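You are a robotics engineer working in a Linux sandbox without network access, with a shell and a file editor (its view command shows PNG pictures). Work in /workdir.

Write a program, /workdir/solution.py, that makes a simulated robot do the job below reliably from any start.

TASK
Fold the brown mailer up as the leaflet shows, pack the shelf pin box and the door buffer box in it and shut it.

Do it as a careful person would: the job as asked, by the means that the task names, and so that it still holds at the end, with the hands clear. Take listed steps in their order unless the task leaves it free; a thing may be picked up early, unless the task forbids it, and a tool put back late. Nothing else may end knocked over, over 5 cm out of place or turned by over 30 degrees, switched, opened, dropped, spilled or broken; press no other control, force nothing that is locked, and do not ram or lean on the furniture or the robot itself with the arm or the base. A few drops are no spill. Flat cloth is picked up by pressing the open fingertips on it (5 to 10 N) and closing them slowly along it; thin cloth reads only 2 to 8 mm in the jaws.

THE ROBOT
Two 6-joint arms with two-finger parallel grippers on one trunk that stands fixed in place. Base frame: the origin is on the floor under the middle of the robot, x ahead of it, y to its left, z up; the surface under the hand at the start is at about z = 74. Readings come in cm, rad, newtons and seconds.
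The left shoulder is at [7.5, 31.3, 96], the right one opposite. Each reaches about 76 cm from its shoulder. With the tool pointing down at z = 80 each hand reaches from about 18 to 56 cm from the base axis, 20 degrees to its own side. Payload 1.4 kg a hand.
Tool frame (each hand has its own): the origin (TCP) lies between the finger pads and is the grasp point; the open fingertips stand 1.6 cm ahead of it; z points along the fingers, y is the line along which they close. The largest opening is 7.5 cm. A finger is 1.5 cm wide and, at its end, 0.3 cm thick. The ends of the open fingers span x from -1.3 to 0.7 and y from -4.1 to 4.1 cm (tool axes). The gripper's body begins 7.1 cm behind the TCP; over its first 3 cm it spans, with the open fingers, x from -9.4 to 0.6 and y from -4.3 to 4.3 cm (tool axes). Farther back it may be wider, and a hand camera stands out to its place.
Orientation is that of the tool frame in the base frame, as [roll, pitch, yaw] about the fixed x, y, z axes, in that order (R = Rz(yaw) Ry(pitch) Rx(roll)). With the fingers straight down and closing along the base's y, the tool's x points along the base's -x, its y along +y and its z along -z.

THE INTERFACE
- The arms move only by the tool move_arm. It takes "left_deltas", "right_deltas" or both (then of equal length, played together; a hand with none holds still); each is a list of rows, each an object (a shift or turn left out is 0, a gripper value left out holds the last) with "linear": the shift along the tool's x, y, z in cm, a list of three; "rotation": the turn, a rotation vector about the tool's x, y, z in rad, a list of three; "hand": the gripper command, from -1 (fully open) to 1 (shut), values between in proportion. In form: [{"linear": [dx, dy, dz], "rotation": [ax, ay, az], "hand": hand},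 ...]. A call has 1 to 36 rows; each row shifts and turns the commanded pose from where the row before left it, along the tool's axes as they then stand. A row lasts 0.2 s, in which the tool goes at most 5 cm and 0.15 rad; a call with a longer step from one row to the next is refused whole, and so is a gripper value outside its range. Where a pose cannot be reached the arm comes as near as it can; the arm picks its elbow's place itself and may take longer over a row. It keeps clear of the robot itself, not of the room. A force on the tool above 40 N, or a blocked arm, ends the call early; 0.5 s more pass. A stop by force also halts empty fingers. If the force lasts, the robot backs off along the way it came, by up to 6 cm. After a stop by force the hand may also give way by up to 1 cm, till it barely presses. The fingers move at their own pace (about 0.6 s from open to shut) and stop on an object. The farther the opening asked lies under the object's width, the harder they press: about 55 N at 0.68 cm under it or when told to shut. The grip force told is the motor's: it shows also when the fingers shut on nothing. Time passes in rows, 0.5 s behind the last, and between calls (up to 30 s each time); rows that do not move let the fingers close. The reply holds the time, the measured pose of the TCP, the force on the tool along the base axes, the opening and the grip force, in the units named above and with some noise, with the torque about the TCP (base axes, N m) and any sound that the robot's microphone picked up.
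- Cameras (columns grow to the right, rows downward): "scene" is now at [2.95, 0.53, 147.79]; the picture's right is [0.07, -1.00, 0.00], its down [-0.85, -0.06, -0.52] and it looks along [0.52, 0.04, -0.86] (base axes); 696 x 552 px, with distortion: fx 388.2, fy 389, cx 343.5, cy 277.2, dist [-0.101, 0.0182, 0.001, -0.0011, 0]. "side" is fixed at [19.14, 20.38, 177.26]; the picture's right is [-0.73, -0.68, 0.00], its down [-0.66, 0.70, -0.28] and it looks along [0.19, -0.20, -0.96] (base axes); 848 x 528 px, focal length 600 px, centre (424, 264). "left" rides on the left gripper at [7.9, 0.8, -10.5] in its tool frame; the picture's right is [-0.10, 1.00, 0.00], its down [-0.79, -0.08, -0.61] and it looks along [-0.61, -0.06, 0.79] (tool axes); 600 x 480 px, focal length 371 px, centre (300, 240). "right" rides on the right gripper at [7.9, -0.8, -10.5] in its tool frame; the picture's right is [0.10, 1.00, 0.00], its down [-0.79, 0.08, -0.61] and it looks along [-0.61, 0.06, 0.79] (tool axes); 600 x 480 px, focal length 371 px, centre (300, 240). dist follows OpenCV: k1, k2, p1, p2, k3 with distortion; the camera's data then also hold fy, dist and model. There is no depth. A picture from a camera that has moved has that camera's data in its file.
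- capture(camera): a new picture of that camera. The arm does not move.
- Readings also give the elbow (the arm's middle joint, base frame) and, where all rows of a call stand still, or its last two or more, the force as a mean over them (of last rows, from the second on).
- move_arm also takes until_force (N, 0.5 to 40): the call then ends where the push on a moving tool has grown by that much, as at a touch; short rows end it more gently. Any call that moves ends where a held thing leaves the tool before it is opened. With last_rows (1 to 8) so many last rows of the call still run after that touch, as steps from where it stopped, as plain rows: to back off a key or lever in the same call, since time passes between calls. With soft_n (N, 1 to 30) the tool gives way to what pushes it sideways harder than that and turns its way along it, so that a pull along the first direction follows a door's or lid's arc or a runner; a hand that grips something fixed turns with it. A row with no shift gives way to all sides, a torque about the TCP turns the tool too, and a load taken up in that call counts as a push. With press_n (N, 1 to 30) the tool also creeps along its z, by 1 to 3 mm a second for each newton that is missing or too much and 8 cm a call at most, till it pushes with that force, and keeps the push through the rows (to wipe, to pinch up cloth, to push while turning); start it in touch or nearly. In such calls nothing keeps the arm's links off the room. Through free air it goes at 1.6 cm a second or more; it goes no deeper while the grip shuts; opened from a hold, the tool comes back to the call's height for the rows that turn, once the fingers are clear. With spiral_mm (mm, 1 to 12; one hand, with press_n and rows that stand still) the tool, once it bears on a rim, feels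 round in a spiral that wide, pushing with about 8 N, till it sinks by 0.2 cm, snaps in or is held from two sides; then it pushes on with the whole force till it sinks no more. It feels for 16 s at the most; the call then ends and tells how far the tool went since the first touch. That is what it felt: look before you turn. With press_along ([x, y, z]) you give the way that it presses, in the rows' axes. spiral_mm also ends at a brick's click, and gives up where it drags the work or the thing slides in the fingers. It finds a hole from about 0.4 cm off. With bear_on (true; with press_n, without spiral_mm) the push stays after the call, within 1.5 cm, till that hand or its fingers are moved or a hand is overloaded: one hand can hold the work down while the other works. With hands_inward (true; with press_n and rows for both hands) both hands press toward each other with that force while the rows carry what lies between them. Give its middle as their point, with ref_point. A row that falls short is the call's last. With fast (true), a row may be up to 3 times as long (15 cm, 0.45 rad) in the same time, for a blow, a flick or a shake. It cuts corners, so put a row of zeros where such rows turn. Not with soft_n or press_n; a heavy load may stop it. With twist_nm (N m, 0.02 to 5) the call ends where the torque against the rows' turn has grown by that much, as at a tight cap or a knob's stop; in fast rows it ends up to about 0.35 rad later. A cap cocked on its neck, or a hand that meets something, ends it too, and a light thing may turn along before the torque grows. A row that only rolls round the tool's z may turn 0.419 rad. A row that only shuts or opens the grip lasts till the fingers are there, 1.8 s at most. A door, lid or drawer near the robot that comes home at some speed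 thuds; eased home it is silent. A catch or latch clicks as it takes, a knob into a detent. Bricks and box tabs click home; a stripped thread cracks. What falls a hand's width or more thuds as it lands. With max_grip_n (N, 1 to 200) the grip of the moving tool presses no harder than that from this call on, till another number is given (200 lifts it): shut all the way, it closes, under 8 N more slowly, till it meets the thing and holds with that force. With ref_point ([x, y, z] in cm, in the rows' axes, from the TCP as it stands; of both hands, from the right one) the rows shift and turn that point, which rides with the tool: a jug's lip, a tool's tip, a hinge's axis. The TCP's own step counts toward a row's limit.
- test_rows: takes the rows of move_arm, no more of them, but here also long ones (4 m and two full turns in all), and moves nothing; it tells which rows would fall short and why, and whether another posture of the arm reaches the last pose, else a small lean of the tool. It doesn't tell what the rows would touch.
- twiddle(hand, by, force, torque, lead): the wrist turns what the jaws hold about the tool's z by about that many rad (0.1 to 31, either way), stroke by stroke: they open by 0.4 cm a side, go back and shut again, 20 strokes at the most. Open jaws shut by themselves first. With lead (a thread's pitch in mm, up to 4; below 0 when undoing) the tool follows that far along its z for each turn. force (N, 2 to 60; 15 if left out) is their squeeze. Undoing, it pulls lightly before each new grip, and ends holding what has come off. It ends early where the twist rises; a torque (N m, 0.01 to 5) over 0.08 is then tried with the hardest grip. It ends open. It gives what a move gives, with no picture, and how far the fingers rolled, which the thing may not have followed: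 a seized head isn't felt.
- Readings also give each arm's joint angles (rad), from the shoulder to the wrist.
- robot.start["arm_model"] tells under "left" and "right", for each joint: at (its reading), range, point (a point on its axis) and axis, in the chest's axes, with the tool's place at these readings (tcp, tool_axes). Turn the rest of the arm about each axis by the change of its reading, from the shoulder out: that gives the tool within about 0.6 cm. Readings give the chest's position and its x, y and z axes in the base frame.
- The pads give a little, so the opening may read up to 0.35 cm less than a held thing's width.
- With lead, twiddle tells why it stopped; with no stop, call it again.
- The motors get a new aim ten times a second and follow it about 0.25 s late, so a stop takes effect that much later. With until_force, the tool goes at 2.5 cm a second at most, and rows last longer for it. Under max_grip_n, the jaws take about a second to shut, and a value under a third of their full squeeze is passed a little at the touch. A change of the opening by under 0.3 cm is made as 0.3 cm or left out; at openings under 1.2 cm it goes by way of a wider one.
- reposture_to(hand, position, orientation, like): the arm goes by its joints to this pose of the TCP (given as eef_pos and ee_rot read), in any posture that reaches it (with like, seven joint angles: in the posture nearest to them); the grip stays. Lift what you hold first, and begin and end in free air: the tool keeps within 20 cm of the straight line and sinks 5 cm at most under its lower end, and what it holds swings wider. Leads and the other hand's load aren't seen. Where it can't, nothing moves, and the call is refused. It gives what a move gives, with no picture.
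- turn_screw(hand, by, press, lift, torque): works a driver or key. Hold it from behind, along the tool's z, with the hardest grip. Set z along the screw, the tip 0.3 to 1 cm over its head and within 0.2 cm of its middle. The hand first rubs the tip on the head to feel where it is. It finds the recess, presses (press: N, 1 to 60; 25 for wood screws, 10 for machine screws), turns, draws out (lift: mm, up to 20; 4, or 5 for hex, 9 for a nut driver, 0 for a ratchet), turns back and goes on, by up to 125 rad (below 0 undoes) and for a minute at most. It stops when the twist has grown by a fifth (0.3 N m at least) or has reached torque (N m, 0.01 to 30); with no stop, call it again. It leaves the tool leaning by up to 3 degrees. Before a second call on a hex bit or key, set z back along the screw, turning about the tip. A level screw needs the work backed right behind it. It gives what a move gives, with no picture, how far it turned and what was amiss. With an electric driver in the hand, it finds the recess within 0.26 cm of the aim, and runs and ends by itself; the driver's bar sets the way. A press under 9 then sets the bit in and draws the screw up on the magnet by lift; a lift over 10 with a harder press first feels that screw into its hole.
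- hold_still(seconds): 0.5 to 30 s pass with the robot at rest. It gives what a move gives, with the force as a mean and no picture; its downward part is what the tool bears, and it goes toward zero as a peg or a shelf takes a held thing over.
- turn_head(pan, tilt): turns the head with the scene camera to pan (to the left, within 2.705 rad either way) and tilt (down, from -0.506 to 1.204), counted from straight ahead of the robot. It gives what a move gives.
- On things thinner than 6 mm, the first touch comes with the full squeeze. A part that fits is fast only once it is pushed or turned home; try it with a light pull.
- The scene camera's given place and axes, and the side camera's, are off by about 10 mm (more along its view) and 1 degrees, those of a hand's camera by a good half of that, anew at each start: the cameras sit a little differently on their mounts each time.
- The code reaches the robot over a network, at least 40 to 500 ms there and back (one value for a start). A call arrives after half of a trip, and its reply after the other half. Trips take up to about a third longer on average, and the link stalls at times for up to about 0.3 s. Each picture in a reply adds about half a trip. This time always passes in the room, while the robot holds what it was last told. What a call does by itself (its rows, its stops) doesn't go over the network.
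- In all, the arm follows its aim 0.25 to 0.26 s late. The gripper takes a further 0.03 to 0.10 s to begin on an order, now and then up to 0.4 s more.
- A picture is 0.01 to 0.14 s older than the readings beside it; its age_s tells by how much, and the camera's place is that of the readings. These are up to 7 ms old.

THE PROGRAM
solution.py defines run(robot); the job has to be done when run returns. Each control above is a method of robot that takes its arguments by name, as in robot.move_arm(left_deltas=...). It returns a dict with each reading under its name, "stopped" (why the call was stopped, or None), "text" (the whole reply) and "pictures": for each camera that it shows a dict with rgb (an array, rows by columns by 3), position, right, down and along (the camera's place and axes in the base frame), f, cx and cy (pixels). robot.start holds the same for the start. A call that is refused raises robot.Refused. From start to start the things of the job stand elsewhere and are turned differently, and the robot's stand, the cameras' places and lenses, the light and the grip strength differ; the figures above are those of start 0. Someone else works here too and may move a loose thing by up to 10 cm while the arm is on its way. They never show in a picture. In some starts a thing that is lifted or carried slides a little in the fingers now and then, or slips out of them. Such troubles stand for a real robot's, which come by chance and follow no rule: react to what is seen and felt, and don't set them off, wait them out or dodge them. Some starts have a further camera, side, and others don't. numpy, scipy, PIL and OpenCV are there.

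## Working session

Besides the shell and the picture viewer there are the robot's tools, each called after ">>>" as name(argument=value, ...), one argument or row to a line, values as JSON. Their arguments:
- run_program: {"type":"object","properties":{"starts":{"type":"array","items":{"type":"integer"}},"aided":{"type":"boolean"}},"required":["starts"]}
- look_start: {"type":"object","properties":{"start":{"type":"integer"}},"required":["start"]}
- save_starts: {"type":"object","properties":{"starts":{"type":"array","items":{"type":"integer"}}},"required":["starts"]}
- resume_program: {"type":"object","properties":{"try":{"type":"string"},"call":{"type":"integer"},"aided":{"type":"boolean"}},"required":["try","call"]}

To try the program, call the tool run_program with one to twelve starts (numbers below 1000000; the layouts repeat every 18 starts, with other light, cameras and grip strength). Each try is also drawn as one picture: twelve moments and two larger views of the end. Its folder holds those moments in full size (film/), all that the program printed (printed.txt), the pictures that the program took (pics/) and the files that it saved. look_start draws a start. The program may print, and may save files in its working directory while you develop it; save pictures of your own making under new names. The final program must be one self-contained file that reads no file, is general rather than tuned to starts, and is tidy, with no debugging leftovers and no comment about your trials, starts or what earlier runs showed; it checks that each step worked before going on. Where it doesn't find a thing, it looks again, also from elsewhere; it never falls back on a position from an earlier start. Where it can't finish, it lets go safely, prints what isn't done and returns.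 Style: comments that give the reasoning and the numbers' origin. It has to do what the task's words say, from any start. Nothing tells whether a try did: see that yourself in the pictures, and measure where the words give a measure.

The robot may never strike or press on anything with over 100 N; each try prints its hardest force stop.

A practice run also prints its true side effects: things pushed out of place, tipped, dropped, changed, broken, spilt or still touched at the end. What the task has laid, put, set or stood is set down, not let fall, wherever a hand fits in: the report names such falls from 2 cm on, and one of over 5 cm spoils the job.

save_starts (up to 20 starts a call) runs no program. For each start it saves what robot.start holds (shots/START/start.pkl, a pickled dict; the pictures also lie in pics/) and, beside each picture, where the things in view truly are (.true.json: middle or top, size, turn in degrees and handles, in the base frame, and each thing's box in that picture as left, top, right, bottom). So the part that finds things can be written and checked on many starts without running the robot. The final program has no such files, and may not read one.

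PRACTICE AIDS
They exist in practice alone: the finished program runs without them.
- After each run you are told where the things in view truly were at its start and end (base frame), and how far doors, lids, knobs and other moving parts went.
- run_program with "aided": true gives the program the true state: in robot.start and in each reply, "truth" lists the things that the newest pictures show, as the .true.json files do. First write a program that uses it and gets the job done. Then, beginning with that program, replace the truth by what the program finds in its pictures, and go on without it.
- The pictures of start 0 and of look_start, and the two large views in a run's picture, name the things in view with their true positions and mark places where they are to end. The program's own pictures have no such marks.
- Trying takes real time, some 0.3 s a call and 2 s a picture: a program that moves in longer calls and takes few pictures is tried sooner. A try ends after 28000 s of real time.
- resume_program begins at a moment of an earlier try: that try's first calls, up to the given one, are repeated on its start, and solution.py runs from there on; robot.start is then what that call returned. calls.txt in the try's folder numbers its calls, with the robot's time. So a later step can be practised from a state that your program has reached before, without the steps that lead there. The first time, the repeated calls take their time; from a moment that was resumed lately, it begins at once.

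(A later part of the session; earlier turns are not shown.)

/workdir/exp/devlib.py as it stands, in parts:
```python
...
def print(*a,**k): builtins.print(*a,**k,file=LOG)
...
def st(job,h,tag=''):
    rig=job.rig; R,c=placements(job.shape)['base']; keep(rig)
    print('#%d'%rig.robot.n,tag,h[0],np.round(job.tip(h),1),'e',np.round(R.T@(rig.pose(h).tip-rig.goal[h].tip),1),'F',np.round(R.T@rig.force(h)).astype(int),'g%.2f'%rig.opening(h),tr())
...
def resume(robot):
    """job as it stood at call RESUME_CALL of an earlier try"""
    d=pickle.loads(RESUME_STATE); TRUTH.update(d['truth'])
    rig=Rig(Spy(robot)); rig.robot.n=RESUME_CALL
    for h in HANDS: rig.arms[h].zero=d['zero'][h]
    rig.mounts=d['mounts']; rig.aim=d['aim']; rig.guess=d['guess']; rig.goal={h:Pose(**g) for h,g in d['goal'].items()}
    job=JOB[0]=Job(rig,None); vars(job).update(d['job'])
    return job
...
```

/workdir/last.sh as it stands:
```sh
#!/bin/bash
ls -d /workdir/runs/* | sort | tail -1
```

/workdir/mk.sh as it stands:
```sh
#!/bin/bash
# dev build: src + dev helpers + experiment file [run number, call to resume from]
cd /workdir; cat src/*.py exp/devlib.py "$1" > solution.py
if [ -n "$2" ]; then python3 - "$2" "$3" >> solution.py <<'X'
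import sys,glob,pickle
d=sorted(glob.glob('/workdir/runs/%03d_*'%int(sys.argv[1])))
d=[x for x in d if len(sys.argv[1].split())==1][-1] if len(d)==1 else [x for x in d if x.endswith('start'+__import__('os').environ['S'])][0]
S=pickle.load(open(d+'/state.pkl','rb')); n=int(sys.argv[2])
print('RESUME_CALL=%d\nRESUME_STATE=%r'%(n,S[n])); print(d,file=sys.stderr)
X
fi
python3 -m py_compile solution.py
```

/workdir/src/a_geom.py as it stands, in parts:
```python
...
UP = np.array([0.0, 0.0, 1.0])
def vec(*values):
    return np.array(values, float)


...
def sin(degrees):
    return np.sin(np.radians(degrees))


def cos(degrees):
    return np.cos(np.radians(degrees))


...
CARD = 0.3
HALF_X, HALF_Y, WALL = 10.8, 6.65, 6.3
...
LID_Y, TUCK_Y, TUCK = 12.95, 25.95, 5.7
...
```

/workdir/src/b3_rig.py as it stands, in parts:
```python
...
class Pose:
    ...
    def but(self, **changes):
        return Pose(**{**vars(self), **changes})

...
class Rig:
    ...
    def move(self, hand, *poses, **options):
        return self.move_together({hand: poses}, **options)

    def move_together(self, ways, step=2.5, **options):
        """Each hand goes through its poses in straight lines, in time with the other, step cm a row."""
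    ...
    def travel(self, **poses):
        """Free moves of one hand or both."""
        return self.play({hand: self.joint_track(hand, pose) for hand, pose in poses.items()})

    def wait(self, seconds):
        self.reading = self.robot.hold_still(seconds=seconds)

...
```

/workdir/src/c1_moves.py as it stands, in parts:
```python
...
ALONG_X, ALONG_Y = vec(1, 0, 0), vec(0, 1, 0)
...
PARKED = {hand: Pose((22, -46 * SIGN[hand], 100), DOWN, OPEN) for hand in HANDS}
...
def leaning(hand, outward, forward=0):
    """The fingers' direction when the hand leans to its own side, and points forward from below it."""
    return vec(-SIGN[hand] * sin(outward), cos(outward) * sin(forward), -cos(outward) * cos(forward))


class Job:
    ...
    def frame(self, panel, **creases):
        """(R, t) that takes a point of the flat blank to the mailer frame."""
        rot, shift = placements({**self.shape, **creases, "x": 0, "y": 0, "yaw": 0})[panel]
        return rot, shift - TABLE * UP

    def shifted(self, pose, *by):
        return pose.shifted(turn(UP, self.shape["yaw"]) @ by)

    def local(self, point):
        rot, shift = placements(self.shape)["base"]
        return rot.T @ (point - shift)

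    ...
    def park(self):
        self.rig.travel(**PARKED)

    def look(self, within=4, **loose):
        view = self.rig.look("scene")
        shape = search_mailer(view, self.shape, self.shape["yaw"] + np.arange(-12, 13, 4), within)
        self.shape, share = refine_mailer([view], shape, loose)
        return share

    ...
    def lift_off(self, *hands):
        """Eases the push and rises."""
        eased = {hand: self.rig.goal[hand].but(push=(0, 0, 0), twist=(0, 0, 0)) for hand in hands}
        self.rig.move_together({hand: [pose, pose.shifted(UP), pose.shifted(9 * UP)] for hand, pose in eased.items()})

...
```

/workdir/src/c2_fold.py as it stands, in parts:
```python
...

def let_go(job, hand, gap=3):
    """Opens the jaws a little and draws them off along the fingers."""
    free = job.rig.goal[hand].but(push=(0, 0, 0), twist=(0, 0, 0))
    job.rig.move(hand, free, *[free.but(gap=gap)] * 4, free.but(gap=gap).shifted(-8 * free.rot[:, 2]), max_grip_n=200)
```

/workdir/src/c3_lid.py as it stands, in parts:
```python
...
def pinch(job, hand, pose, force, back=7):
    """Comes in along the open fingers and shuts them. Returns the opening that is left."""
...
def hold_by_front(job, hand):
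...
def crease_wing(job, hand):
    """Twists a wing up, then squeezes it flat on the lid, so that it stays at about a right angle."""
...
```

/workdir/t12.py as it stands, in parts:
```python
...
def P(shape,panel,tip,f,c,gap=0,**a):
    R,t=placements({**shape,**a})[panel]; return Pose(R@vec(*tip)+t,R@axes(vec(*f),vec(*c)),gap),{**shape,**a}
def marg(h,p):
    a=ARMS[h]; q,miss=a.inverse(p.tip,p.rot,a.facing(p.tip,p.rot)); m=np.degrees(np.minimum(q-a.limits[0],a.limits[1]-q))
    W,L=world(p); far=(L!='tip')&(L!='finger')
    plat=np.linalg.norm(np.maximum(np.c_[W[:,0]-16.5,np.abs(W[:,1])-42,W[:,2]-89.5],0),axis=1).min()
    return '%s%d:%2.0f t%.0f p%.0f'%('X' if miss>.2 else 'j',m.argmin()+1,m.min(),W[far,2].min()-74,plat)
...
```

View /workdir/runs/044_start4/film.png

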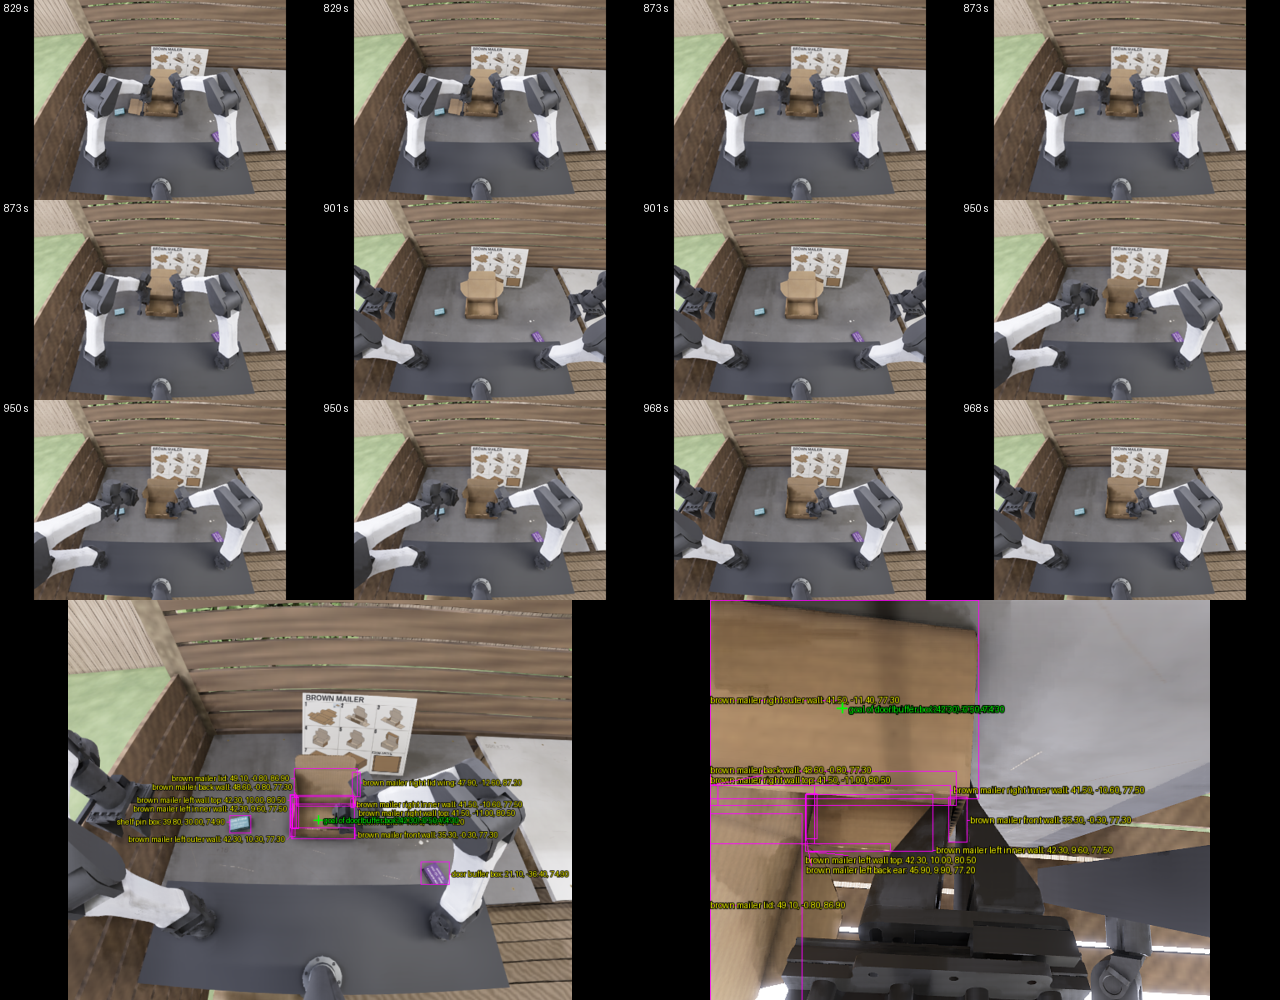

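```bash
cd /workdir && cat >> src/c3_lid.py <<'X'


def on_tuck(job, lid, tuck, gap=0, push=(0, 0, 0)):
    pose = job.pose((4, 29.3, CARD / 2), (-sin(25), -cos(25), 0), ALONG_X, gap, panel="tuck", lid=lid, tuck=tuck)
    return pose.but(push=push)


def crease_tuck(job):
    """Bends the tuck only as far as it must go to get in, as its spring is what keeps the lid shut."""
    rig, lid = job.rig, job.shape["lid"]
    pinch(job, "right", on_tuck(job, lid, 0, 6).but(rot=on_tuck(job, 15, 0).rot), 30, 5)
    st(job,'right','tuck held')
    for A in (((12, 0), (5, 30)), ((-25, 75),), ((-50, 115),), ((-20, 85), (12, 55))):
        rig.move("right", *[on_tuck(job, *a) for a in A], step=1)
        st(job,'right',str(A))


def on_lid(job, lid, down=0):
    pose = job.pose((-2, LID_Y + 6.5, -0.2), -UP, ALONG_X, panel="lid", lid=lid)
    return job.pose(job.local(pose.tip), leaning("left", 25, 5), -ALONG_X, push=-down * UP)


def before_tuck(job, lid, tuck, depth):
    pose = job.pose((3, TUCK_Y + depth, -0.3), -UP, ALONG_X, panel="tuck", lid=lid, tuck=tuck)
    return job.pose(job.local(pose.tip), leaning("right", 25, 42), ALONG_X)


def shut_lid(job):
    rig = job.rig
    rig.move("right", on_tuck(job, 28, 45, push=-3 * UP), on_tuck(job, 45, 38, push=-3 * UP), step=1)
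    st(job,'right','45')
    rig.travel(left=on_lid(job, 45).shifted(8 * UP))
    rig.move("left", on_lid(job, 45).shifted(UP), on_lid(job, 46), step=1)
    st(job,'left','on lid')
    let_go(job, "right", 3.5)
    st(job,'right','free')
    rig.move("left", on_lid(job, 56), step=0.4)
    rig.move("right", job.shifted(before_tuck(job, 56, 55, 3.5), 0, -3, 0))
    st(job,'right','before')
    for A in (((56, 55, 3.5), (56, 85, 3.5)), ((58, 110, 3.3),), ((66, 110, 2.8),), ((74, 106, 2.0),)):
        rig.move_together({"left": [on_lid(job, a[0]) for a in A], "right": [before_tuck(job, *a) for a in A]}, step=0.4)
        st(job,'right',str(A))
    rig.move("right", job.shifted(rig.goal["right"], 0, -3, 1))
    st(job,'right','away')
    rig.move("left", on_lid(job, 90, 2), on_lid(job, 90, 15), step=0.4)
    st(job,'left','home')
X
cat > exp/i2.py <<'X'
def fmt(s): return '%.1f %.1f %.1f '%(s['x'],s['y'],s['yaw'])+'w%.0f %.0f'%(s.get('left wing',0),s.get('right wing',0))+' f%.0f b%.0f l%.0f t%.0f'%(s.get('front',0),s.get('back',0),s.get('lid',0),s.get('tuck',0))
def run(robot):
    job=resume(robot); rig=job.rig
    hold_by_front(job,'left'); let_go(job,'right'); crease_wing(job,'right')
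    crease_tuck(job); let_go(job,'left'); shut_lid(job)
    rig.move('left',on_lid(job,90),on_lid(job,80),step=.4); st(job,'left','eased')
    job.lift_off('left'); job.park(); rig.look('scene'); rig.wait(5); st(job,'left','5 s'); rig.wait(30); st(job,'left','35 s')
X
./mk.sh exp/i2.py 44 318 && python3 dry.py
```

```text
pinch:889<hold_by_front:897<run:1057 n=7 fing 0.1 l/front
hold_by_front:898<run:1057 n=3 fing 0.1 l/front
let_go:879<run:1057 n=11 fing 0.1 r/front
crease_wing:925<run:1057 n=13 fing 0.3 r/right wing
crease_wing:927<run:1057 n=8 fing 0.1 r/tuck
crease_wing:929<run:1057 n=8 fing 0.0 r/right wing
pinch:889<crease_tuck:944<run:1058 n=7 fing 0.2 r/tuck
crease_tuck:947<run:1058 n=7 fing 0.0 r/tuck
crease_tuck:947<run:1058 n=7 card 0.1 rbody/tuck | fing 0.0 r/tuck
crease_tuck:947<run:1058 n=15 card 0.2 rbody/tuck | fing 0.0 r/lid | hands 3.4 
let_go:879<run:1058 n=11 fing 0.1 l/front
shut_lid:963<run:1058 n=9 marg 3.6 rj4 | plat 0.1 r
shut_lid:966<run:1058 n=9 card 0.4 lbody/tuck
let_go:879<shut_lid:968<run:1058 n=9 marg 2.2 rj4 | plat 0.0 r
shut_lid:970<run:1058 n=3 card 0.7 lbody/lid
shut_lid:971<run:1058 n=7 plat 0.0 r
shut_lid:974<run:1058 n=4 hands 3.9 
shut_lid:974<run:1058 n=4 card 0.9 lcam/left wing | hands 3.9 
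shut_lid:974<run:1058 n=3 card 0.8 lcam/left wing | hands 4.0 
shut_lid:976<run:1058 n=2 plat 2.3 r
shut_lid:978<run:1058 n=9 card 0.8 lcam/left wing
run:1059 n=7 card 0.8 lcam/left wing
lift_off:671<run:1060 n=6 card 0.8 lcam/left wing
park:653<run:1060 n=21 marg 4.3 lj4 | fing 0.1 l/tuck
dry ok, about 102 s/workdir/runs/044_start4
```

```bash
cd /workdir && cat > t14.py <<'X'
from t12 import *
for cx in (39,42):
  S=dict(x=cx,y=0,yaw=-90,back=90)
  for sl in (25,38,50):
    o=[]
    for l,t in ((0,15),(12,0),(5,30),(-25,75),(-50,115),(12,55),(35,33),(42,30)):
        p=P(S,'tuck',(5,29.3,.15),(-sin(sl),-cos(sl),0),(1,0,0),lid=l,tuck=t)[0]; o.append(marg('right',p))
    print(cx,sl,' | '.join(o),'||',marg('right',p.shifted(-4*p.rot[:,2])),marg('right',(lambda p:p.shifted(-5*p.rot[:,2]))(P(S,'tuck',(5,29.3,.15),(-sin(sl),-cos(sl),0),(1,0,0),lid=0,tuck=15)[0])))
  for out,fw in ((25,42),(40,40),(45,30),(30,25)):
    f=vec(-sin(out),cos(out)*sin(fw),-cos(out)*cos(fw))
    print(out,fw,[marg('right',P(S,'base',t,f,(1,0,0))[0]) for t in ((4,-10.5,12),(4,-5.2,9.9),(4,-5.8,7.8),(4,-9,8.8))])
X
python3 t14.py
```

```text
39 25 j4:36 t28 p25 | j4:35 t28 p24 | j6:59 t26 p20 | j6:51 t22 p20 | j6:42 t15 p13 | j3:27 t19 p10 | j3:19 t17 p5 | j3:15 t15 p2 || j3:10 t16 p2 j4:27 t32 p27
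39 38 j4:47 t25 p25 | j4:46 t25 p23 | j3:55 t23 p20 | j6:48 t21 p20 | j6:40 t15 p14 | j3:21 t19 p10 | j3:12 t16 p5 | j3: 8 t15 p2 || j3: 0 t16 p2 j4:37 t29 p26
39 50 j5:47 t22 p25 | j5:47 t22 p23 | j3:49 t21 p20 | j6:46 t19 p20 | j4:38 t14 p16 | j3:18 t18 p10 | j3: 8 t16 p5 | j3: 4 t14 p2 || X3: 0 t15 p2 j5:45 t25 p26
25 42 ['j3:26 t14 p2', 'j3:29 t12 p4', 'j3:27 t10 p3', 'j3:24 t11 p1']
40 40 ['j3:15 t13 p2', 'j3:20 t10 p5', 'j3:18 t8 p3', 'j3:14 t9 p1']
45 30 ['j3:18 t12 p4', 'j3:25 t10 p7', 'j3:22 t8 p6', 'j3:17 t9 p4']
30 25 ['j3:33 t15 p5', 'j3:38 t13 p9', 'j3:35 t11 p7', 'j3:31 t12 p5']
42 25 j4:33 t28 p28 | j4:32 t28 p26 | j6:57 t26 p23 | j6:49 t22 p22 | j6:41 t15 p15 | j3:32 t19 p11 | j3:23 t17 p7 | j3:18 t15 p4 || j3:12 t16 p3 j4:24 t32 p29
42 38 j4:44 t25 p28 | j4:43 t25 p26 | j6:54 t23 p23 | j6:46 t21 p22 | j6:39 t15 p17 | j3:26 t19 p11 | j3:16 t16 p7 | j3:12 t15 p4 || j3: 4 t16 p3 j4:35 t29 p29
42 50 j5:47 t22 p28 | j5:46 t22 p25 | j6:52 t21 p23 | j6:45 t19 p22 | j6:38 t14 p18 | j3:24 t18 p11 | j3:13 t16 p7 | j3: 9 t14 p4 || j3: 0 t15 p3 j4:43 t25 p28
25 42 ['j3:29 t14 p4', 'j3:33 t12 p7', 'j3:31 t10 p6', 'j3:27 t11 p3']
40 40 ['j3:19 t13 p4', 'j3:25 t10 p8', 'j3:23 t8 p6', 'j3:18 t9 p4']
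45 30 ['j3:23 t12 p6', 'j3:30 t10 p10', 'j3:28 t8 p9', 'j3:22 t9 p6']
30 25 ['j3:37 t15 p7', 'j3:43 t13 p11', 'j3:40 t11 p10', 'j3:36 t12 p7']
```

```bash
cd /workdir && python3 - <<'X'
s=open('src/c3_lid.py').read()
s=s.replace('''on_tuck(job, 28, 45, push=-3 * UP), on_tuck(job, 45, 38, push=-3 * UP), step=1)''','''on_tuck(job, 24, 45, push=-3 * UP), on_tuck(job, 35, 33, push=-3 * UP), step=1)''')
s=s.replace('''    rig.travel(left=on_lid(job, 45).shifted(8 * UP))
    rig.move("left", on_lid(job, 45).shifted(UP), on_lid(job, 46), step=1)''','''    rig.travel(left=job.shifted(on_lid(job, 35), -3, 3, 8))
    rig.move("left", job.shifted(on_lid(job, 35), 0, 1, 1), on_lid(job, 36), step=1)''')
s=s.replace('''    let_go(job, "right", 3.5)
    st(job,'right','free')
    rig.move("left", on_lid(job, 56), step=0.4)
    rig.move("right", job.shifted(before_tuck(job, 56, 55, 3.5), 0, -3, 0))''','''    let_go(job, "right", 3.5, 4)
    rig.move("right", job.shifted(before_tuck(job, 56, 55, 3.5), 1, -3, 8))
    st(job,'right','free')
    rig.move("left", on_lid(job, 46), on_lid(job, 56), step=0.4)
    rig.move("right", job.shifted(before_tuck(job, 56, 55, 3.5), 0, -0.5, 1.5))''')
s=s.replace('leaning("right", 25, 42)','leaning("right", 30, 25)').replace('leaning("left", 25, 5), -ALONG_X','leaning("left", 25, np.interp(lid, [35, 60], [-15, 0])), -ALONG_X')
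open('src/c3_lid.py','w').write(s)
s=open('src/c2_fold.py').read()
s=s.replace('def let_go(job, hand, gap=3):','def let_go(job, hand, gap=3, back=8):').replace("shifted(-8 * free.rot[:, 2])","shifted(-back * free.rot[:, 2])")
open('src/c2_fold.py','w').write(s)
X
./mk.sh exp/i2.py 44 318 && python3 dry.py | grep -E "marg|plat|hands|dry|Trou"
```

```text
crease_tuck:947<run:1059 n=15 card 0.2 rbody/tuck | fing 0.0 r/lid | hands 3.4 /workdir/runs/044_start4
Traceback (most recent call last):
  File "/workdir/dry.py", line 45, in <module>
    G['run'](Fake()); print('dry ok, about %d s'%(N[0]*.2))
    ~~~~~~~~^^^^^^^^
  File "solution.py", line 1059, in run
    crease_tuck(job); let_go(job,'left'); shut_lid(job)
                                          ~~~~~~~~^^^^^
  File "solution.py", line 965, in shut_lid
    rig.travel(left=job.shifted(on_lid(job, 35), -3, 3, 8))
    ~~~~~~~~~~^^^^^^^^^^^^^^^^^^^^^^^^^^^^^^^^^^^^^^^^^^^^^
  File "solution.py", line 452, in travel
    return self.play({hand: self.joint_track(hand, pose) for hand, pose in poses.items()})
                            ~~~~~~~~~~~~~~~~^^^^^^^^^^^^
  File "solution.py", line 446, in joint_track
    raise Trouble(f"the {hand} hand can't reach {np.round(pose.tip, 1)}")
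Trouble: the left hand can't reach [47.2  5.1 94.1]
```

```bash
cd /workdir && sed -i 's/leaning("left", 25, np.interp(lid, \[35, 60\], \[-15, 0\]))/leaning("left", 25, 3)/; s/LID_Y + 6.5, -0.2/LID_Y + 7.5, -0.2/; s/job.shifted(on_lid(job, 35), -3, 3, 8)/job.shifted(on_lid(job, 35), -3, 1, 7)/' src/c3_lid.py && ./mk.sh exp/i2.py 44 318 && python3 dry.py | grep -E "marg|plat|hands|dry|Trou"
```

```text
crease_tuck:947<run:1059 n=15 card 0.2 rbody/tuck | fing 0.0 r/lid | hands 3.4 
let_go:879<shut_lid:968<run:1059 n=7 hands 3.7 
shut_lid:975<run:1059 n=9 hands 1.9 
shut_lid:975<run:1059 n=4 hands 0.9 
shut_lid:975<run:1059 n=4 hands 0.9 
shut_lid:975<run:1059 n=3 hands 1.1 
shut_lid:977<run:1059 n=2 hands 2.0 
shut_lid:979<run:1059 n=10 hands 3.1 
run:1060 n=8 hands 3.1 
lift_off:671<run:1061 n=6 hands 3.1 
park:653<run:1061 n=18 marg 4.3 lj4
dry ok, about 102 s/workdir/runs/044_start4
```

```bash
cd /workdir && sed -i 's/job.pose((-2, LID_Y + 7.5/job.pose((-3.5, LID_Y + 7.5/; s/job.pose((3, TUCK_Y + depth/job.pose((4.5, TUCK_Y + depth/; s/leaning("right", 30, 25)/leaning("right", 35, 25)/; s/leaning("left", 25, 3)/leaning("left", 30, 3)/' src/c3_lid.py && ./mk.sh exp/i2.py 44 318 && python3 dry.py | grep -E "marg|plat|hands|dry|Trou"
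```

```text
crease_tuck:947<run:1059 n=15 card 0.2 rbody/tuck | fing 0.0 r/lid | hands 3.4 
shut_lid:975<run:1059 n=9 hands 3.7 
shut_lid:975<run:1059 n=4 hands 2.3 
shut_lid:975<run:1059 n=4 hands 2.1 
shut_lid:975<run:1059 n=3 hands 2.1 
shut_lid:977<run:1059 n=2 hands 3.4 
park:653<run:1061 n=19 marg 4.3 lj4
dry ok, about 102 s/workdir/runs/044_start4
```

>>> resume_program(
  try="044_start4",
  call=318,
  aided=true,
)

```text
start 4: the program ran to its end; ended at 1127 s after 46 calls; force stops 0; side effects: none; picture: runs/045_start4/film.png
truly, at the start (base frame, cm): brown mailer middle [30.3, -1.3, 74.1], turned -91.0 degrees; shelf pin box middle [39.8, 30.0, 74.9], turned -76.0 degrees; brown mailer inside top [30.7, -1.3, 74.3], turned -91.0 degrees; door buffer box middle [21.1, -36.4, 74.9], turned 23.0 degrees; brown mailer left outer wall middle [30.6, 12.7, 74.1], turned to 0.0 degrees (shut 90.0, open 0.0); brown mailer right outer wall middle [29.9, -15.3, 74.1], turned to 0.0 degrees (shut 90.0, open 0.0); brown mailer left wall top middle [30.7, 16.2, 74.1], turned to 0.0 degrees (shut 90.0, open 0.0); brown mailer right wall top middle [29.8, -18.8, 74.1], turned to 0.0 degrees (shut 90.0, open 0.0); brown mailer left inner wall middle [30.8, 19.6, 74.1], turned to 0.0 degrees (shut 90.0, open 0.0); brown mailer right back ear middle [39.6, -15.0, 74.1], turned to 0.0 degrees (shut 90.0, open 0.0); brown mailer left back ear middle [40.3, 12.0, 74.1], turned to 0.0 degrees (shut 90.0, open 0.0); brown mailer right inner wall middle [29.7, -22.2, 74.1], turned to 0.0 degrees (shut 90.0, open 0.0); brown mailer left front ear middle [20.9, 12.4, 74.1], turned to -0.0 degrees (shut 90.0, open 0.0); brown mailer right front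 ear middle [20.3, -14.5, 74.1], turned to -0.0 degrees (shut 90.0, open 0.0); brown mailer back wall middle [40.1, -1.5, 74.1], turned to -0.0 degrees (shut 90.0, open 0.0); brown mailer front wall middle [20.5, -1.0, 74.1], turned to 0.0 degrees (shut 90.0, open 0.0)
truly, at the end (base frame, cm): brown mailer middle [35.1, -1.2, 74.1], turned -68.0 degrees; shelf pin box middle [39.8, 30.0, 74.9], turned -76.0 degrees; brown mailer inside top [35.5, -1.1, 74.3], turned -68.0 degrees; door buffer box middle [21.1, -36.4, 74.9], turned 23.0 degrees; brown mailer left lid wing middle [35.4, 9.2, 87.1], turned to 93.2 degrees (shut 90.0, open 0.0); brown mailer left wall top middle [31.2, 8.5, 80.5], turned to 81.0 degrees (shut 90.0, open 0.0); brown mailer right wall top middle [39.1, -10.9, 80.5], turned to 82.5 degrees (shut 90.0, open 0.0); brown mailer right lid wing middle [42.6, -8.4, 87.1], turned to 93.8 degrees (shut 90.0, open 0.0); brown mailer left outer wall middle [31.0, 8.8, 77.3], turned to 89.6 degrees (shut 90.0, open 0.0)
truly, parts that move: brown mailer left outer wall turns from 90 (shut) to 0 (open) degrees: 0 at the start, 0 to 90.4 on the way, 89.6 at the end; brown mailer right outer wall turns from 90 (shut) to 0 (open) degrees: 0 at the start, 0 to 90.4 on the way, 89.6 at the end; brown mailer left wall top turns from 90 (shut) to 0 (open) degrees: 0 at the start, 0 to 81 on the way, 81 at the end; brown mailer right wall top turns from 90 (shut) to 0 (open) degrees: 0 at the start, 0 to 82.5 on the way, 82.5 at the end; brown mailer left inner wall turns from 90 (shut) to 0 (open) degrees: 0 at the start, 0 to 102.7 on the way, 98.3 at the end; brown mailer right back ear turns from 90 (shut) to 0 (open) degrees: 0 at the start, 0 to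 0 on the way, 0 at the end; brown mailer left back ear turns from 90 (shut) to 0 (open) degrees: 0 at the start, 0 to 0 on the way, 0 at the end; brown mailer right inner wall turns from 90 (shut) to 0 (open) degrees: 0 at the start, 0 to 100.5 on the way, 96.8 at the end
```

```bash
cd /workdir && cat $(./last.sh)/log.txt | cut -c1-220
```

```text
#323 front held l [-5.6 -6.5  4.1] e [-0.1  0.2  0.1] F [-1  2 16] g0.27 T 41.8 -0.4 -91.0 w94 20 f90 b90 l-5 t-1
#327 wing held r [12.6  5.4 15.2] e [-0.5 -0.5  0.4] F [ 0 -3  0] g0.24 T 41.8 -0.4 -91.0 w94 29 f90 b90 l-4 t-1
   TEXT 328 ['the left forearm leant on something, up to 4 N']
#328 ((12.0, 30), (24, 35)) r [12.4  1.8 13.9] e [-0.2 -0.   0.5] F [1 3 5] g0.27 T 41.8 -0.4 -91.0 w94 36 f90 b90 l19 t-1
#329 ((10, 60), (0, 90)) r [ 9.6  2.8 14.8] e [-0.1 -0.7 -0.1] F [ 4 -4 -1] g0.24 T 42.0 -0.3 -90.0 w94 89 f90 b90 l3 t-1
#330 ((-8, 112),) r [ 7.8  4.4 15. ] e [-0.5 -0.6 -0.2] F [ 6 -3  0] g0.25 T 42.2 -0.2 -89.0 w94 113 f90 b90 l-3 t-1
#331 ((0, 85), (0, 60)) r [11.3  3.6 14.9] e [-0.2 -0.4 -0. ] F [-3 -1 -2] g0.27 T 42.2 -0.2 -89.0 w94 60 f90 b90 l3 t-1
#332 free r [14.9 -1.9 19.3] e [-0.1 -0.1  0.2] F [-2  4  0] g3.46 T 42.2 -0.2 -89.0 w94 58 f90 b90 l2 t-1
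#334 in r [ 9.1  7.  14. ] e [ 0.2 -0.5 -0.4] F [2 5 0] g5.52 T 42.2 -0.2 -89.0 w94 101 f90 b90 l-7 t-1
#335 over r [ 7.1  6.2 14.2] e [ 0.4 -0.1 -0.3] F [ 3 -1 -1] g2.42 T 42.2 -0.2 -89.0 w94 142 f90 b90 l0 t-1
#336 flat r [ 7.1  6.9 14.2] e [ 0.4  0.  -0.3] F [ 4 -2  0] g0.57 T 42.2 -0.2 -89.0 w94 172 f90 b90 l-1 t-1
#337 done r [16.6  6.1 14.5] e [-0.  -0.2  0. ] F [-2 -4  1] g3.96 T 42.2 -0.2 -89.0 w94 94 f90 b90 l-4 t-1
#340 tuck held r [ 3.9  6.4 22.8] e [-0.1 -1.  -0. ] F [ 4 -5  0] g0.22 T 42.2 -0.2 -89.0 w94 94 f89 b90 l1 t10
#341 ((12, 0), (5, 30)) r [ 4.1  3.8 22.4] e [ 0.1 -0.6  0.1] F [0 1 6] g0.24 T 42.2 -0.2 -89.0 w94 94 f89 b89 l9 t22
#342 ((-25, 75),) r [ 4.1 10.  20.6] e [ 0.1 -0.3  0.3] F [ 2 -4  2] g0.22 T 42.2 -0.2 -89.0 w94 94 f89 b89 l-23 t72
#343 ((-50, 115),) r [ 3.9 14.1 16.5] e [-0.1 -0.   0.5] F [ 1 -1  5] g0.22 T 42.2 -0.2 -89.0 w94 94 f89 b88 l-48 t113
#344 ((-20, 85), (12, 55)) r [ 4.2  1.4 20.8] e [ 0.2 -0.1  0.1] F [1 3 1] g0.22 T 42.2 -0.2 -89.0 w94 94 f89 b90 l10 t55
#346 45 r [ 4.6 -3.3 19.1] e [ 0.6 -0.1  0.4] F [-2  4  0] g0.22 T 42.3 -0.7 -93.0 w94 94 f89 b90 l31 t36
#348 on lid l [-3.3  3.9 13.1] e [0.2 1.  0.2] F [0 5 2] g0.00 T 42.6 -0.8 -95.0 w93 94 f89 b91 l32 t34
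#350 free r [  5.2 -10.3  21.6] e [-0.3 -0.1  0.2] F [ 1 -3 -2] g0.00 T 40.7 -0.4 -90.0 w93 94 f89 b91 l22 t45
#352 before r [ 4.4 -7.8 15.1] e [-0.1 -0.2  0.3] F [0 0 3] g0.00 T 37.9 -0.3 -85.0 w93 94 f89 b91 l24 t46
#353 ((56, 55, 3.5), (56, 85, 3.5)) r [ 4.5 -6.6 11.9] e [-0.  -0.3  0.2] F [ 1 -1  2] g0.00 T 37.3 -0.3 -82.0 w93 94 f89 b91 l19 t46
#354 ((58, 110, 3.3),) r [ 4.5 -5.6 10.6] e [-0.  -0.5  0. ] F [ 2 -2  1] g0.00 T 37.5 -0.3 -76.0 w93 94 f89 b91 l19 t53
#355 ((66, 110, 2.8),) r [ 4.4 -6.   9.4] e [-0.1 -0.4 -0. ] F [ 2 -1  3] g0.00 T 37.8 -0.3 -71.0 w93 94 f89 b91 l21 t55
#356 ((74, 106, 2.0),) r [ 4.5 -6.5  8.5] e [ 0.  -0.5  0. ] F [ 1 -2  3] g0.00 T 37.5 -0.4 -70.0 w93 94 f89 b91 l22 t56
#357 away r [ 4.3 -9.3  9.6] e [-0.2 -0.3  0.1] F [-2  2 -1] g0.00 T 37.2 -0.4 -69.0 w93 94 f89 b91 l21 t56
#358 home l [-3.5 -0.2  7.1] e [-0.   0.4  0. ] F [ 0  2 15] g0.00 T 36.0 -0.8 -68.0 w93 94 f89 b91 l24 t56
#359 eased l [-3.6 -0.4  8. ] e [-0.1 -0.  -0.3] F [ 1  0 -2] g0.00 T 35.3 -1.0 -68.0 w93 94 f89 b91 l17 t56
#363 5 s l [-46.  -18.5  26. ] e [-0.1 -0.  -0. ] F [0 0 0] g7.50 T 35.1 -1.2 -68.0 w93 94 f89 b91 l7 t56
#364 35 s l [-46.  -18.5  26. ] e [-0.1 -0.  -0. ] F [0 1 2] g7.50 T 35.1 -1.2 -68.0 w93 94 f89 b91 l7 t56
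```

```bash
cd /workdir && python3 - <<'X'
s=open('src/c3_lid.py').read()
s=s[:s.index('def on_lid(')]
s=s.replace("((-20, 85), (12, 55))","((-20, 85), (12, 55), (20, 48), (4, 56))")
s+='''def lower_lid(job):
    """Bears down on the corner between lid and tuck. Pushed from behind, the light box would slide."""
    rig, half = job.rig, 1.7

    def at(lid):
        rot, shift = job.frame("lid", lid=lid, back=90)
        corner = rot @ vec(0, TUCK_Y, 0) + shift
        # One finger rests on the tuck at first, the other on the lid later on.
        slope = min(64 + lid - 90, 90 - lid)
        return job.pose(corner - half * np.tan(np.radians(slope)) * UP, leaning("right", 20), ALONG_X, 2 * half)

    first = job.shape["lid"]
    rig.travel(right=at(first).shifted(4 * UP))
    rig.move("right", at(first), step=0.6)
    st(job,'right','on')
    for A in ((10,20),(30,40),(50,60),(70,78,85)):
        rig.move("right", *[at(lid) for lid in A], step=0.5)
        st(job,'right',str(A))
    rig.wait(20)
    rig.move("right", *[at(lid) for lid in (78, 70, 60, 50)], at(50).shifted(4 * UP), step=0.7)
    st(job,'right','off')
    job.shape["lid"] = 55


def tuck_in(job):
    """One hand backs the box while the other takes the tuck down round the lid's hinge, inside the front wall."""
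    rig = job.rig

    def at(radius, rise, push=0):
        outward = vec(0, -cos(rise), sin(rise))
        return job.pose(vec(0, HALF_Y, WALL) + radius * outward, leaning("right", 30, 25), ALONG_X, push=-push * outward)

    stop = job.pose((0, HALF_Y + 0.5, 4.5), leaning("left", 30), -ALONG_X)
    rig.travel(left=job.shifted(stop, 0, 1.2, 10), right=at(18, 38))
    rig.move("left", job.shifted(stop, 0, 1.2, 0), stop, step=1.2)
    st(job,'left','stop')
    for A in (((15.8,29),),((14.3,22),),((13,19,1),),((12.4,17,3),),((12.4,11,3),),((12.6,6,2),)):
        rig.move_together({"right": [at(*a) for a in A], "left": [stop.but(push=-at(*a).push * [1, 1, 0]) for a in A]}, step=0.4)
        st(job,'right',str(A))
    rig.move_together({"right": [at(14.5, 8), at(17, 25)], "left": [stop, job.shifted(stop, 0, 1, 9)]}, step=0.7)
    st(job,'right','off')
    rig.travel(right=PARKED["right"])

    def on_lid(lid, down=0):
        rot, shift = job.frame("lid", lid=lid)
        return job.pose(rot @ vec(0, LID_Y + 10, 0) + shift, leaning("left", 15), -ALONG_X, push=-down * UP)

    rig.move("left", on_lid(70).shifted(3 * UP))
    rig.move("left", on_lid(70), on_lid(90), on_lid(90, 10), step=0.4)
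    st(job,'left','home')
    job.shape.update(lid=90, tuck=90)
'''
open('src/c3_lid.py','w').write(s)
X
cat > exp/i3.py <<'X'
def fmt(s): return '%.1f %.1f %.1f '%(s['x'],s['y'],s['yaw'])+'w%.0f %.0f'%(s.get('left wing',0),s.get('right wing',0))+' f%.0f b%.0f l%.0f t%.0f'%(s.get('front',0),s.get('back',0),s.get('lid',0),s.get('tuck',0))
def run(robot):
    job=resume(robot); rig=job.rig
    rig.move('right',on_tuck(job,20,48),on_tuck(job,4,56),step=1); let_go(job,'right',3.5,5); let_go(job,'left'); job.park()
    job.shape.update(lid=0,tuck=56,back=90,front=90)
    print(job.look(lid=8),fmt(job.shape)); rig.wait(.5); st(job,'right')
    lower_lid(job); job.park()
    print(job.look(),fmt(job.shape)); rig.wait(.5); st(job,'right')
    tuck_in(job); job.lift_off('left'); job.park(); rig.look('scene'); rig.wait(5); st(job,'left','5 s'); rig.wait(30); st(job,'left','35 s')
X
./mk.sh exp/i3.py 45 344 && python3 dry.py | grep -E "marg|plat|hands|dry|Trou|card"
```

```text
park:653<run:1079 n=19 marg 4.3 lj4/workdir/runs/045_start4
Traceback (most recent call last):
  File "/workdir/dry.py", line 45, in <module>
    G['run'](Fake()); print('dry ok, about %d s'%(N[0]*.2))
    ~~~~~~~~^^^^^^^^
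  File "solution.py", line 1082, in run
    lower_lid(job); job.park()
    ~~~~~~~~~^^^^^
  File "solution.py", line 963, in lower_lid
    rig.travel(right=at(first).shifted(4 * UP))
    ~~~~~~~~~~^^^^^^^^^^^^^^^^^^^^^^^^^^^^^^^^^
  File "solution.py", line 452, in travel
    return self.play({hand: self.joint_track(hand, pose) for hand, pose in poses.items()})
                            ~~~~~~~~~~~~~~~~^^^^^^^^^^^^
  File "solution.py", line 446, in joint_track
    raise Trouble(f"the {hand} hand can't reach {np.round(pose.tip, 1)}")
Trouble: the right hand can't reach [47.3  0.1 98.3]
```

```bash
cd /workdir && python3 - <<'X'
s=open('src/c3_lid.py').read()
s=s.replace('''        slope = min(64 + lid - 90, 90 - lid)
''','''        forward = np.interp(lid, [0, 50], [18, 0])
        slope = min(64 + lid - 90 - forward, 90 - lid + forward)
''').replace('leaning("right", 20), ALONG_X, 2 * half','leaning("right", 20, forward), ALONG_X, 2 * half')
open('src/c3_lid.py','w').write(s)
X
./mk.sh exp/i3.py 45 344 && python3 dry.py | grep -E "marg|plat|hands|dry|Trou|card"
```

```text
park:653<run:1080 n=19 marg 4.3 lj4
lower_lid:964<run:1083 n=16 marg 5.5 rj4
lower_lid:968<run:1083 n=11 card 0.1 rbody/tuck | fing 0.0 r/tuck
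lower_lid:971<run:1083 n=18 card 0.4 rbody/tuck
park:653<run:1083 n=15 marg 4.3 lj4
tuck_in:985<run:1085 n=16 marg 5.7 lj4
tuck_in:993<run:1085 n=17 marg 4.3 rj4
tuck_in:1000<run:1085 n=20 card 0.9 lbody/tuck | fing 0.0 l/lid
park:653<run:1085 n=15 marg 4.3 lj4
dry ok, about 71 s/workdir/runs/045_start4
```

>>> resume_program(
  try="045_start4",
  call=344,
  aided=true,
)

```text
start 4: the program ran to its end; ended at 1190 s after 34 calls; force stops 0; side effects: none; picture: runs/046_start4/film.png
truly, at the start (base frame, cm): brown mailer middle [30.3, -1.3, 74.1], turned -91.0 degrees; shelf pin box middle [39.8, 30.0, 74.9], turned -76.0 degrees; brown mailer inside top [30.7, -1.3, 74.3], turned -91.0 degrees; door buffer box middle [21.1, -36.4, 74.9], turned 23.0 degrees; brown mailer left outer wall middle [30.6, 12.7, 74.1], turned to 0.0 degrees (shut 90.0, open 0.0); brown mailer right outer wall middle [29.9, -15.3, 74.1], turned to 0.0 degrees (shut 90.0, open 0.0); brown mailer left wall top middle [30.7, 16.2, 74.1], turned to 0.0 degrees (shut 90.0, open 0.0); brown mailer right wall top middle [29.8, -18.8, 74.1], turned to 0.0 degrees (shut 90.0, open 0.0); brown mailer left inner wall middle [30.8, 19.6, 74.1], turned to 0.0 degrees (shut 90.0, open 0.0); brown mailer right back ear middle [39.6, -15.0, 74.1], turned to 0.0 degrees (shut 90.0, open 0.0); brown mailer left back ear middle [40.3, 12.0, 74.1], turned to 0.0 degrees (shut 90.0, open 0.0); brown mailer right inner wall middle [29.7, -22.2, 74.1], turned to 0.0 degrees (shut 90.0, open 0.0); brown mailer left front ear middle [20.9, 12.4, 74.1], turned to -0.0 degrees (shut 90.0, open 0.0); brown mailer right front ear middle [20.3, -14.5, 74.1], turned to -0.0 degrees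 (shut 90.0, open 0.0); brown mailer back wall middle [40.1, -1.5, 74.1], turned to -0.0 degrees (shut 90.0, open 0.0); brown mailer front wall middle [20.5, -1.0, 74.1], turned to 0.0 degrees (shut 90.0, open 0.0)
truly, at the end (base frame, cm): brown mailer middle [39.8, -0.7, 74.1], turned -83.0 degrees; shelf pin box middle [39.8, 30.0, 74.9], turned -76.0 degrees; brown mailer inside top [40.2, -0.6, 74.3], turned -83.0 degrees; door buffer box middle [21.1, -36.4, 74.9], turned 23.0 degrees; brown mailer left lid wing middle [38.5, 8.8, 82.7], turned to 93.4 degrees (shut 90.0, open 0.0); brown mailer right lid wing middle [40.8, -10.2, 82.7], turned to 94.0 degrees (shut 90.0, open 0.0); brown mailer left wall top middle [38.6, 9.8, 80.5], turned to 81.0 degrees (shut 90.0, open 0.0); brown mailer right wall top middle [41.1, -11.1, 80.5], turned to 82.5 degrees (shut 90.0, open 0.0); brown mailer right front ear middle [37.5, -11.5, 77.1], turned to 89.6 degrees (shut 90.0, open 0.0)
truly, parts that move: brown mailer left outer wall turns from 90 (shut) to 0 (open) degrees: 0 at the start, 0 to 89.6 on the way, 89.6 at the end; brown mailer right outer wall turns from 90 (shut) to 0 (open) degrees: 0 at the start, 0 to 89.8 on the way, 89.6 at the end; brown mailer left wall top turns from 90 (shut) to 0 (open) degrees: 0 at the start, 0 to 81 on the way, 81 at the end; brown mailer right wall top turns from 90 (shut) to 0 (open) degrees: 0 at the start, 0 to 82.5 on the way, 82.5 at the end; brown mailer left inner wall turns from 90 (shut) to 0 (open) degrees: 0 at the start, 0 to 98.3 on the way, 98.3 at the end; brown mailer right back ear turns from 90 (shut) to 0 (open) degrees: 0 at the start, 0 to 0 on the way, 0 at the end; brown mailer left back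 ear turns from 90 (shut) to 0 (open) degrees: 0 at the start, 0 to 89.6 on the way, 89.6 at the end; brown mailer right inner wall turns from 90 (shut) to 0 (open) degrees: 0 at the start, 0 to 99.6 on the way, 96.8 at the end
```

```bash
cd /workdir && cat $(./last.sh)/log.txt | cut -c1-220
```

```text
   TEXT 345 ['the left forearm leant on something, up to 11 N']
   TEXT 346 ['the left forearm leant on something, up to 11 N']
0.8829787234042553 41.2 0.1 -88.9 w88 88 f90 b90 l3 t56
#350  r [ 45.5 -20.3  25.9] e [-0.2 -0.2 -0.1] F [-1 -1 -2] g7.50 T 42.3 -0.3 -89.0 w94 94 f89 b90 l2 t57
#352 on r [-0.1  5.9 20.8] e [-0.1 -0.3 -0. ] F [-2  3  0] g3.37 T 42.3 -0.3 -89.0 w94 94 f89 b90 l5 t60
#353 (10, 20) r [-0.3  2.2 19.4] e [-0.3 -0.1  0.2] F [-3  4  3] g3.37 T 42.3 -0.3 -89.0 w94 94 f89 b90 l21 t64
#354 (30, 40) r [-0.2 -1.9 16.3] e [-0.2 -0.3  0.1] F [-2  6  1] g3.37 T 42.3 -0.3 -89.0 w94 94 f89 b91 l40 t63
#355 (50, 60) r [-0.2 -4.8 12.3] e [-0.2 -0.3  0.2] F [-3  4  2] g3.37 T 42.3 -0.3 -89.0 w94 94 f89 b91 l59 t61
#356 (70, 78, 85) r [-0.1 -6.4  8. ] e [-0.1 -0.1  0.4] F [ 2 -1  4] g3.37 T 42.3 -0.3 -89.0 w94 94 f89 b91 l82 t58
#358 off r [-0.2 -3.5 18. ] e [-0.2 -0.2 -0.1] F [ 0 -2 -2] g3.37 T 42.3 -0.3 -89.0 w94 94 f89 b91 l48 t58
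0.9351851851851852 41.2 0.0 -88.3 w88 88 f90 b90 l55 t56
#361  r [ 45.1 -20.8  26. ] e [-0.3 -0.2 -0. ] F [-2 -1 -2] g7.50 T 42.3 -0.3 -89.0 w94 94 f89 b91 l48 t58
#363 stop l [0.  7.2 4.4] e [ 0.   0.  -0.1] F [ 4  8 -1] g0.00 T 42.1 -0.4 -89.0 w94 94 f89 b91 l48 t58
#364 ((15.8, 29),) r [-0.1 -7.5 14.2] e [-0.1 -0.3  0.3] F [ 0 -1  2] g0.00 T 42.1 -0.4 -89.0 w94 94 f89 b91 l48 t58
#365 ((14.3, 22),) r [ 0.1 -7.3 11.8] e [ 0.1 -0.7  0.1] F [ 2 -2  4] g0.00 T 42.3 -0.4 -88.0 w94 94 f89 b91 l56 t71
#366 ((13, 19, 1),) r [ 0.3 -6.8 10.3] e [ 0.3 -1.1 -0.2] F [ 2 -5  1] g0.00 T 42.8 -0.5 -87.0 w94 94 f89 b91 l61 t82
#367 ((12.4, 17, 3),) r [ 0.5 -6.2  9.7] e [ 0.5 -1.  -0.2] F [ 2 -6  2] g0.00 T 42.7 -0.6 -86.0 w94 94 f89 b91 l61 t98
#368 ((12.4, 11, 3),) r [ 0.2 -6.4  8.7] e [ 0.2 -0.9  0.1] F [ 2 -4  4] g0.00 T 42.8 -0.6 -86.0 w94 94 f90 b91 l64 t98
#369 ((12.6, 6, 2),) r [ 0.  -6.6  7.6] e [ 0.  -0.7  0. ] F [ 0 -2  3] g0.00 T 42.8 -0.6 -85.0 w94 94 f90 b91 l64 t99
#370 off r [-0.1 -9.2 13.5] e [-0.1 -0.5 -0. ] F [ 0 -1 -2] g0.00 T 43.0 -0.5 -85.0 w94 94 f90 b91 l48 t58
#373 home l [ 0.2 -3.2  7. ] e [0.2 0.1 0.4] F [ 2  2 17] g0.00 T 40.5 -0.6 -84.0 w93 94 f91 b91 l87 t43
#377 5 s l [-46.7 -18.1  25.9] e [-0.2 -0.2 -0.1] F [-1  0 -1] g7.45 T 39.8 -0.7 -83.0 w93 94 f91 b91 l51 t45
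#378 35 s l [-46.7 -18.1  25.9] e [-0.1 -0.2 -0.1] F [-1  0 -1] g7.45 T 39.8 -0.7 -83.0 w93 94 f91 b91 l51 t45
```

```bash
cd /workdir && python3 - <<'X'
s=open('src/c3_lid.py').read()
s=s.replace("(((15.8,29),),((14.3,22),),((13,19,1),),((12.4,17,3),),((12.4,11,3),),((12.6,6,2),))","(((15.8,29),(14.5,23,2)),((13.5,20,5),),((12.7,19,8),),((12.6,12,8),),((12.7,6,6),))")
s=s.replace("(12, 55), (20, 48), (4, 56))","(8, 56))")
open('src/c3_lid.py','w').write(s)
X
cat > exp/i4.py <<'X'
def fmt(s): return '%.1f %.1f %.1f '%(s['x'],s['y'],s['yaw'])+'w%.0f %.0f'%(s.get('left wing',0),s.get('right wing',0))+' f%.0f b%.0f l%.0f t%.0f'%(s.get('front',0),s.get('back',0),s.get('lid',0),s.get('tuck',0))
def run(robot):
    job=resume(robot); rig=job.rig
    tuck_in(job); job.lift_off('left'); job.park(); rig.look('scene'); rig.wait(5); st(job,'left','5 s'); rig.wait(30); st(job,'left','35 s')
X
./mk.sh exp/i4.py 46 361 && python3 dry.py | grep -E "plat|hands|dry|Trou"
```

```text
dry ok, about 35 s/workdir/runs/046_start4
```

>>> resume_program(
  try="046_start4",
  call=361,
  aided=true,
)

```text
start 4: the program ran to its end; ended at 1190 s after 16 calls; force stops 0; side effects: none; picture: runs/047_start4/film.png
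truly, at the start (base frame, cm): brown mailer middle [30.3, -1.3, 74.1], turned -91.0 degrees; shelf pin box middle [39.8, 30.0, 74.9], turned -76.0 degrees; brown mailer inside top [30.7, -1.3, 74.3], turned -91.0 degrees; door buffer box middle [21.1, -36.4, 74.9], turned 23.0 degrees; brown mailer left outer wall middle [30.6, 12.7, 74.1], turned to 0.0 degrees (shut 90.0, open 0.0); brown mailer right outer wall middle [29.9, -15.3, 74.1], turned to 0.0 degrees (shut 90.0, open 0.0); brown mailer left wall top middle [30.7, 16.2, 74.1], turned to 0.0 degrees (shut 90.0, open 0.0); brown mailer right wall top middle [29.8, -18.8, 74.1], turned to 0.0 degrees (shut 90.0, open 0.0); brown mailer left inner wall middle [30.8, 19.6, 74.1], turned to 0.0 degrees (shut 90.0, open 0.0); brown mailer right back ear middle [39.6, -15.0, 74.1], turned to 0.0 degrees (shut 90.0, open 0.0); brown mailer left back ear middle [40.3, 12.0, 74.1], turned to 0.0 degrees (shut 90.0, open 0.0); brown mailer right inner wall middle [29.7, -22.2, 74.1], turned to 0.0 degrees (shut 90.0, open 0.0); brown mailer left front ear middle [20.9, 12.4, 74.1], turned to -0.0 degrees (shut 90.0, open 0.0); brown mailer right front ear middle [20.3, -14.5, 74.1], turned to -0.0 degrees (shut 90.0, open 0.0); brown mailer back wall middle [40.1, -1.5, 74.1], turned to -0.0 degrees (shut 90.0, open 0.0); brown mailer front wall middle [20.5, -1.0, 74.1], turned to 0.0 degrees (shut 90.0, open 0.0)
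truly, at the end (base frame, cm): brown mailer middle [39.5, -0.7, 74.1], turned -83.0 degrees; shelf pin box middle [39.8, 30.0, 74.9], turned -76.0 degrees; brown mailer inside top [39.9, -0.7, 74.3], turned -83.0 degrees; door buffer box middle [21.1, -36.4, 74.9], turned 23.0 degrees; brown mailer left lid wing middle [38.2, 8.7, 82.7], turned to 93.4 degrees (shut 90.0, open 0.0); brown mailer left wall top middle [38.2, 9.7, 80.5], turned to 81.0 degrees (shut 90.0, open 0.0); brown mailer right lid wing middle [40.6, -10.2, 82.7], turned to 94.0 degrees (shut 90.0, open 0.0); brown mailer right wall top middle [40.9, -11.2, 80.5], turned to 82.5 degrees (shut 90.0, open 0.0)
truly, parts that move: brown mailer left outer wall turns from 90 (shut) to 0 (open) degrees: 0 at the start, 0 to 89.6 on the way, 89.6 at the end; brown mailer right outer wall turns from 90 (shut) to 0 (open) degrees: 0 at the start, 0 to 0 on the way, 0 at the end; brown mailer left wall top turns from 90 (shut) to 0 (open) degrees: 0 at the start, 0 to 81 on the way, 81 at the end; brown mailer right wall top turns from 90 (shut) to 0 (open) degrees: 0 at the start, 0 to 82.5 on the way, 82.5 at the end; brown mailer left inner wall turns from 90 (shut) to 0 (open) degrees: 0 at the start, 0 to 98.3 on the way, 98.3 at the end; brown mailer right back ear turns from 90 (shut) to 0 (open) degrees: 0 at the start, 0 to 89.6 on the way, 89.6 at the end; brown mailer left back ear turns from 90 (shut) to 0 (open) degrees: 0 at the start, 0 to 89.6 on the way, 89.6 at the end; brown mailer right inner wall turns from 90 (shut) to 0 (open) degrees: 0 at the start, 0 to 96.8 on the way, 96.8 at the end
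```

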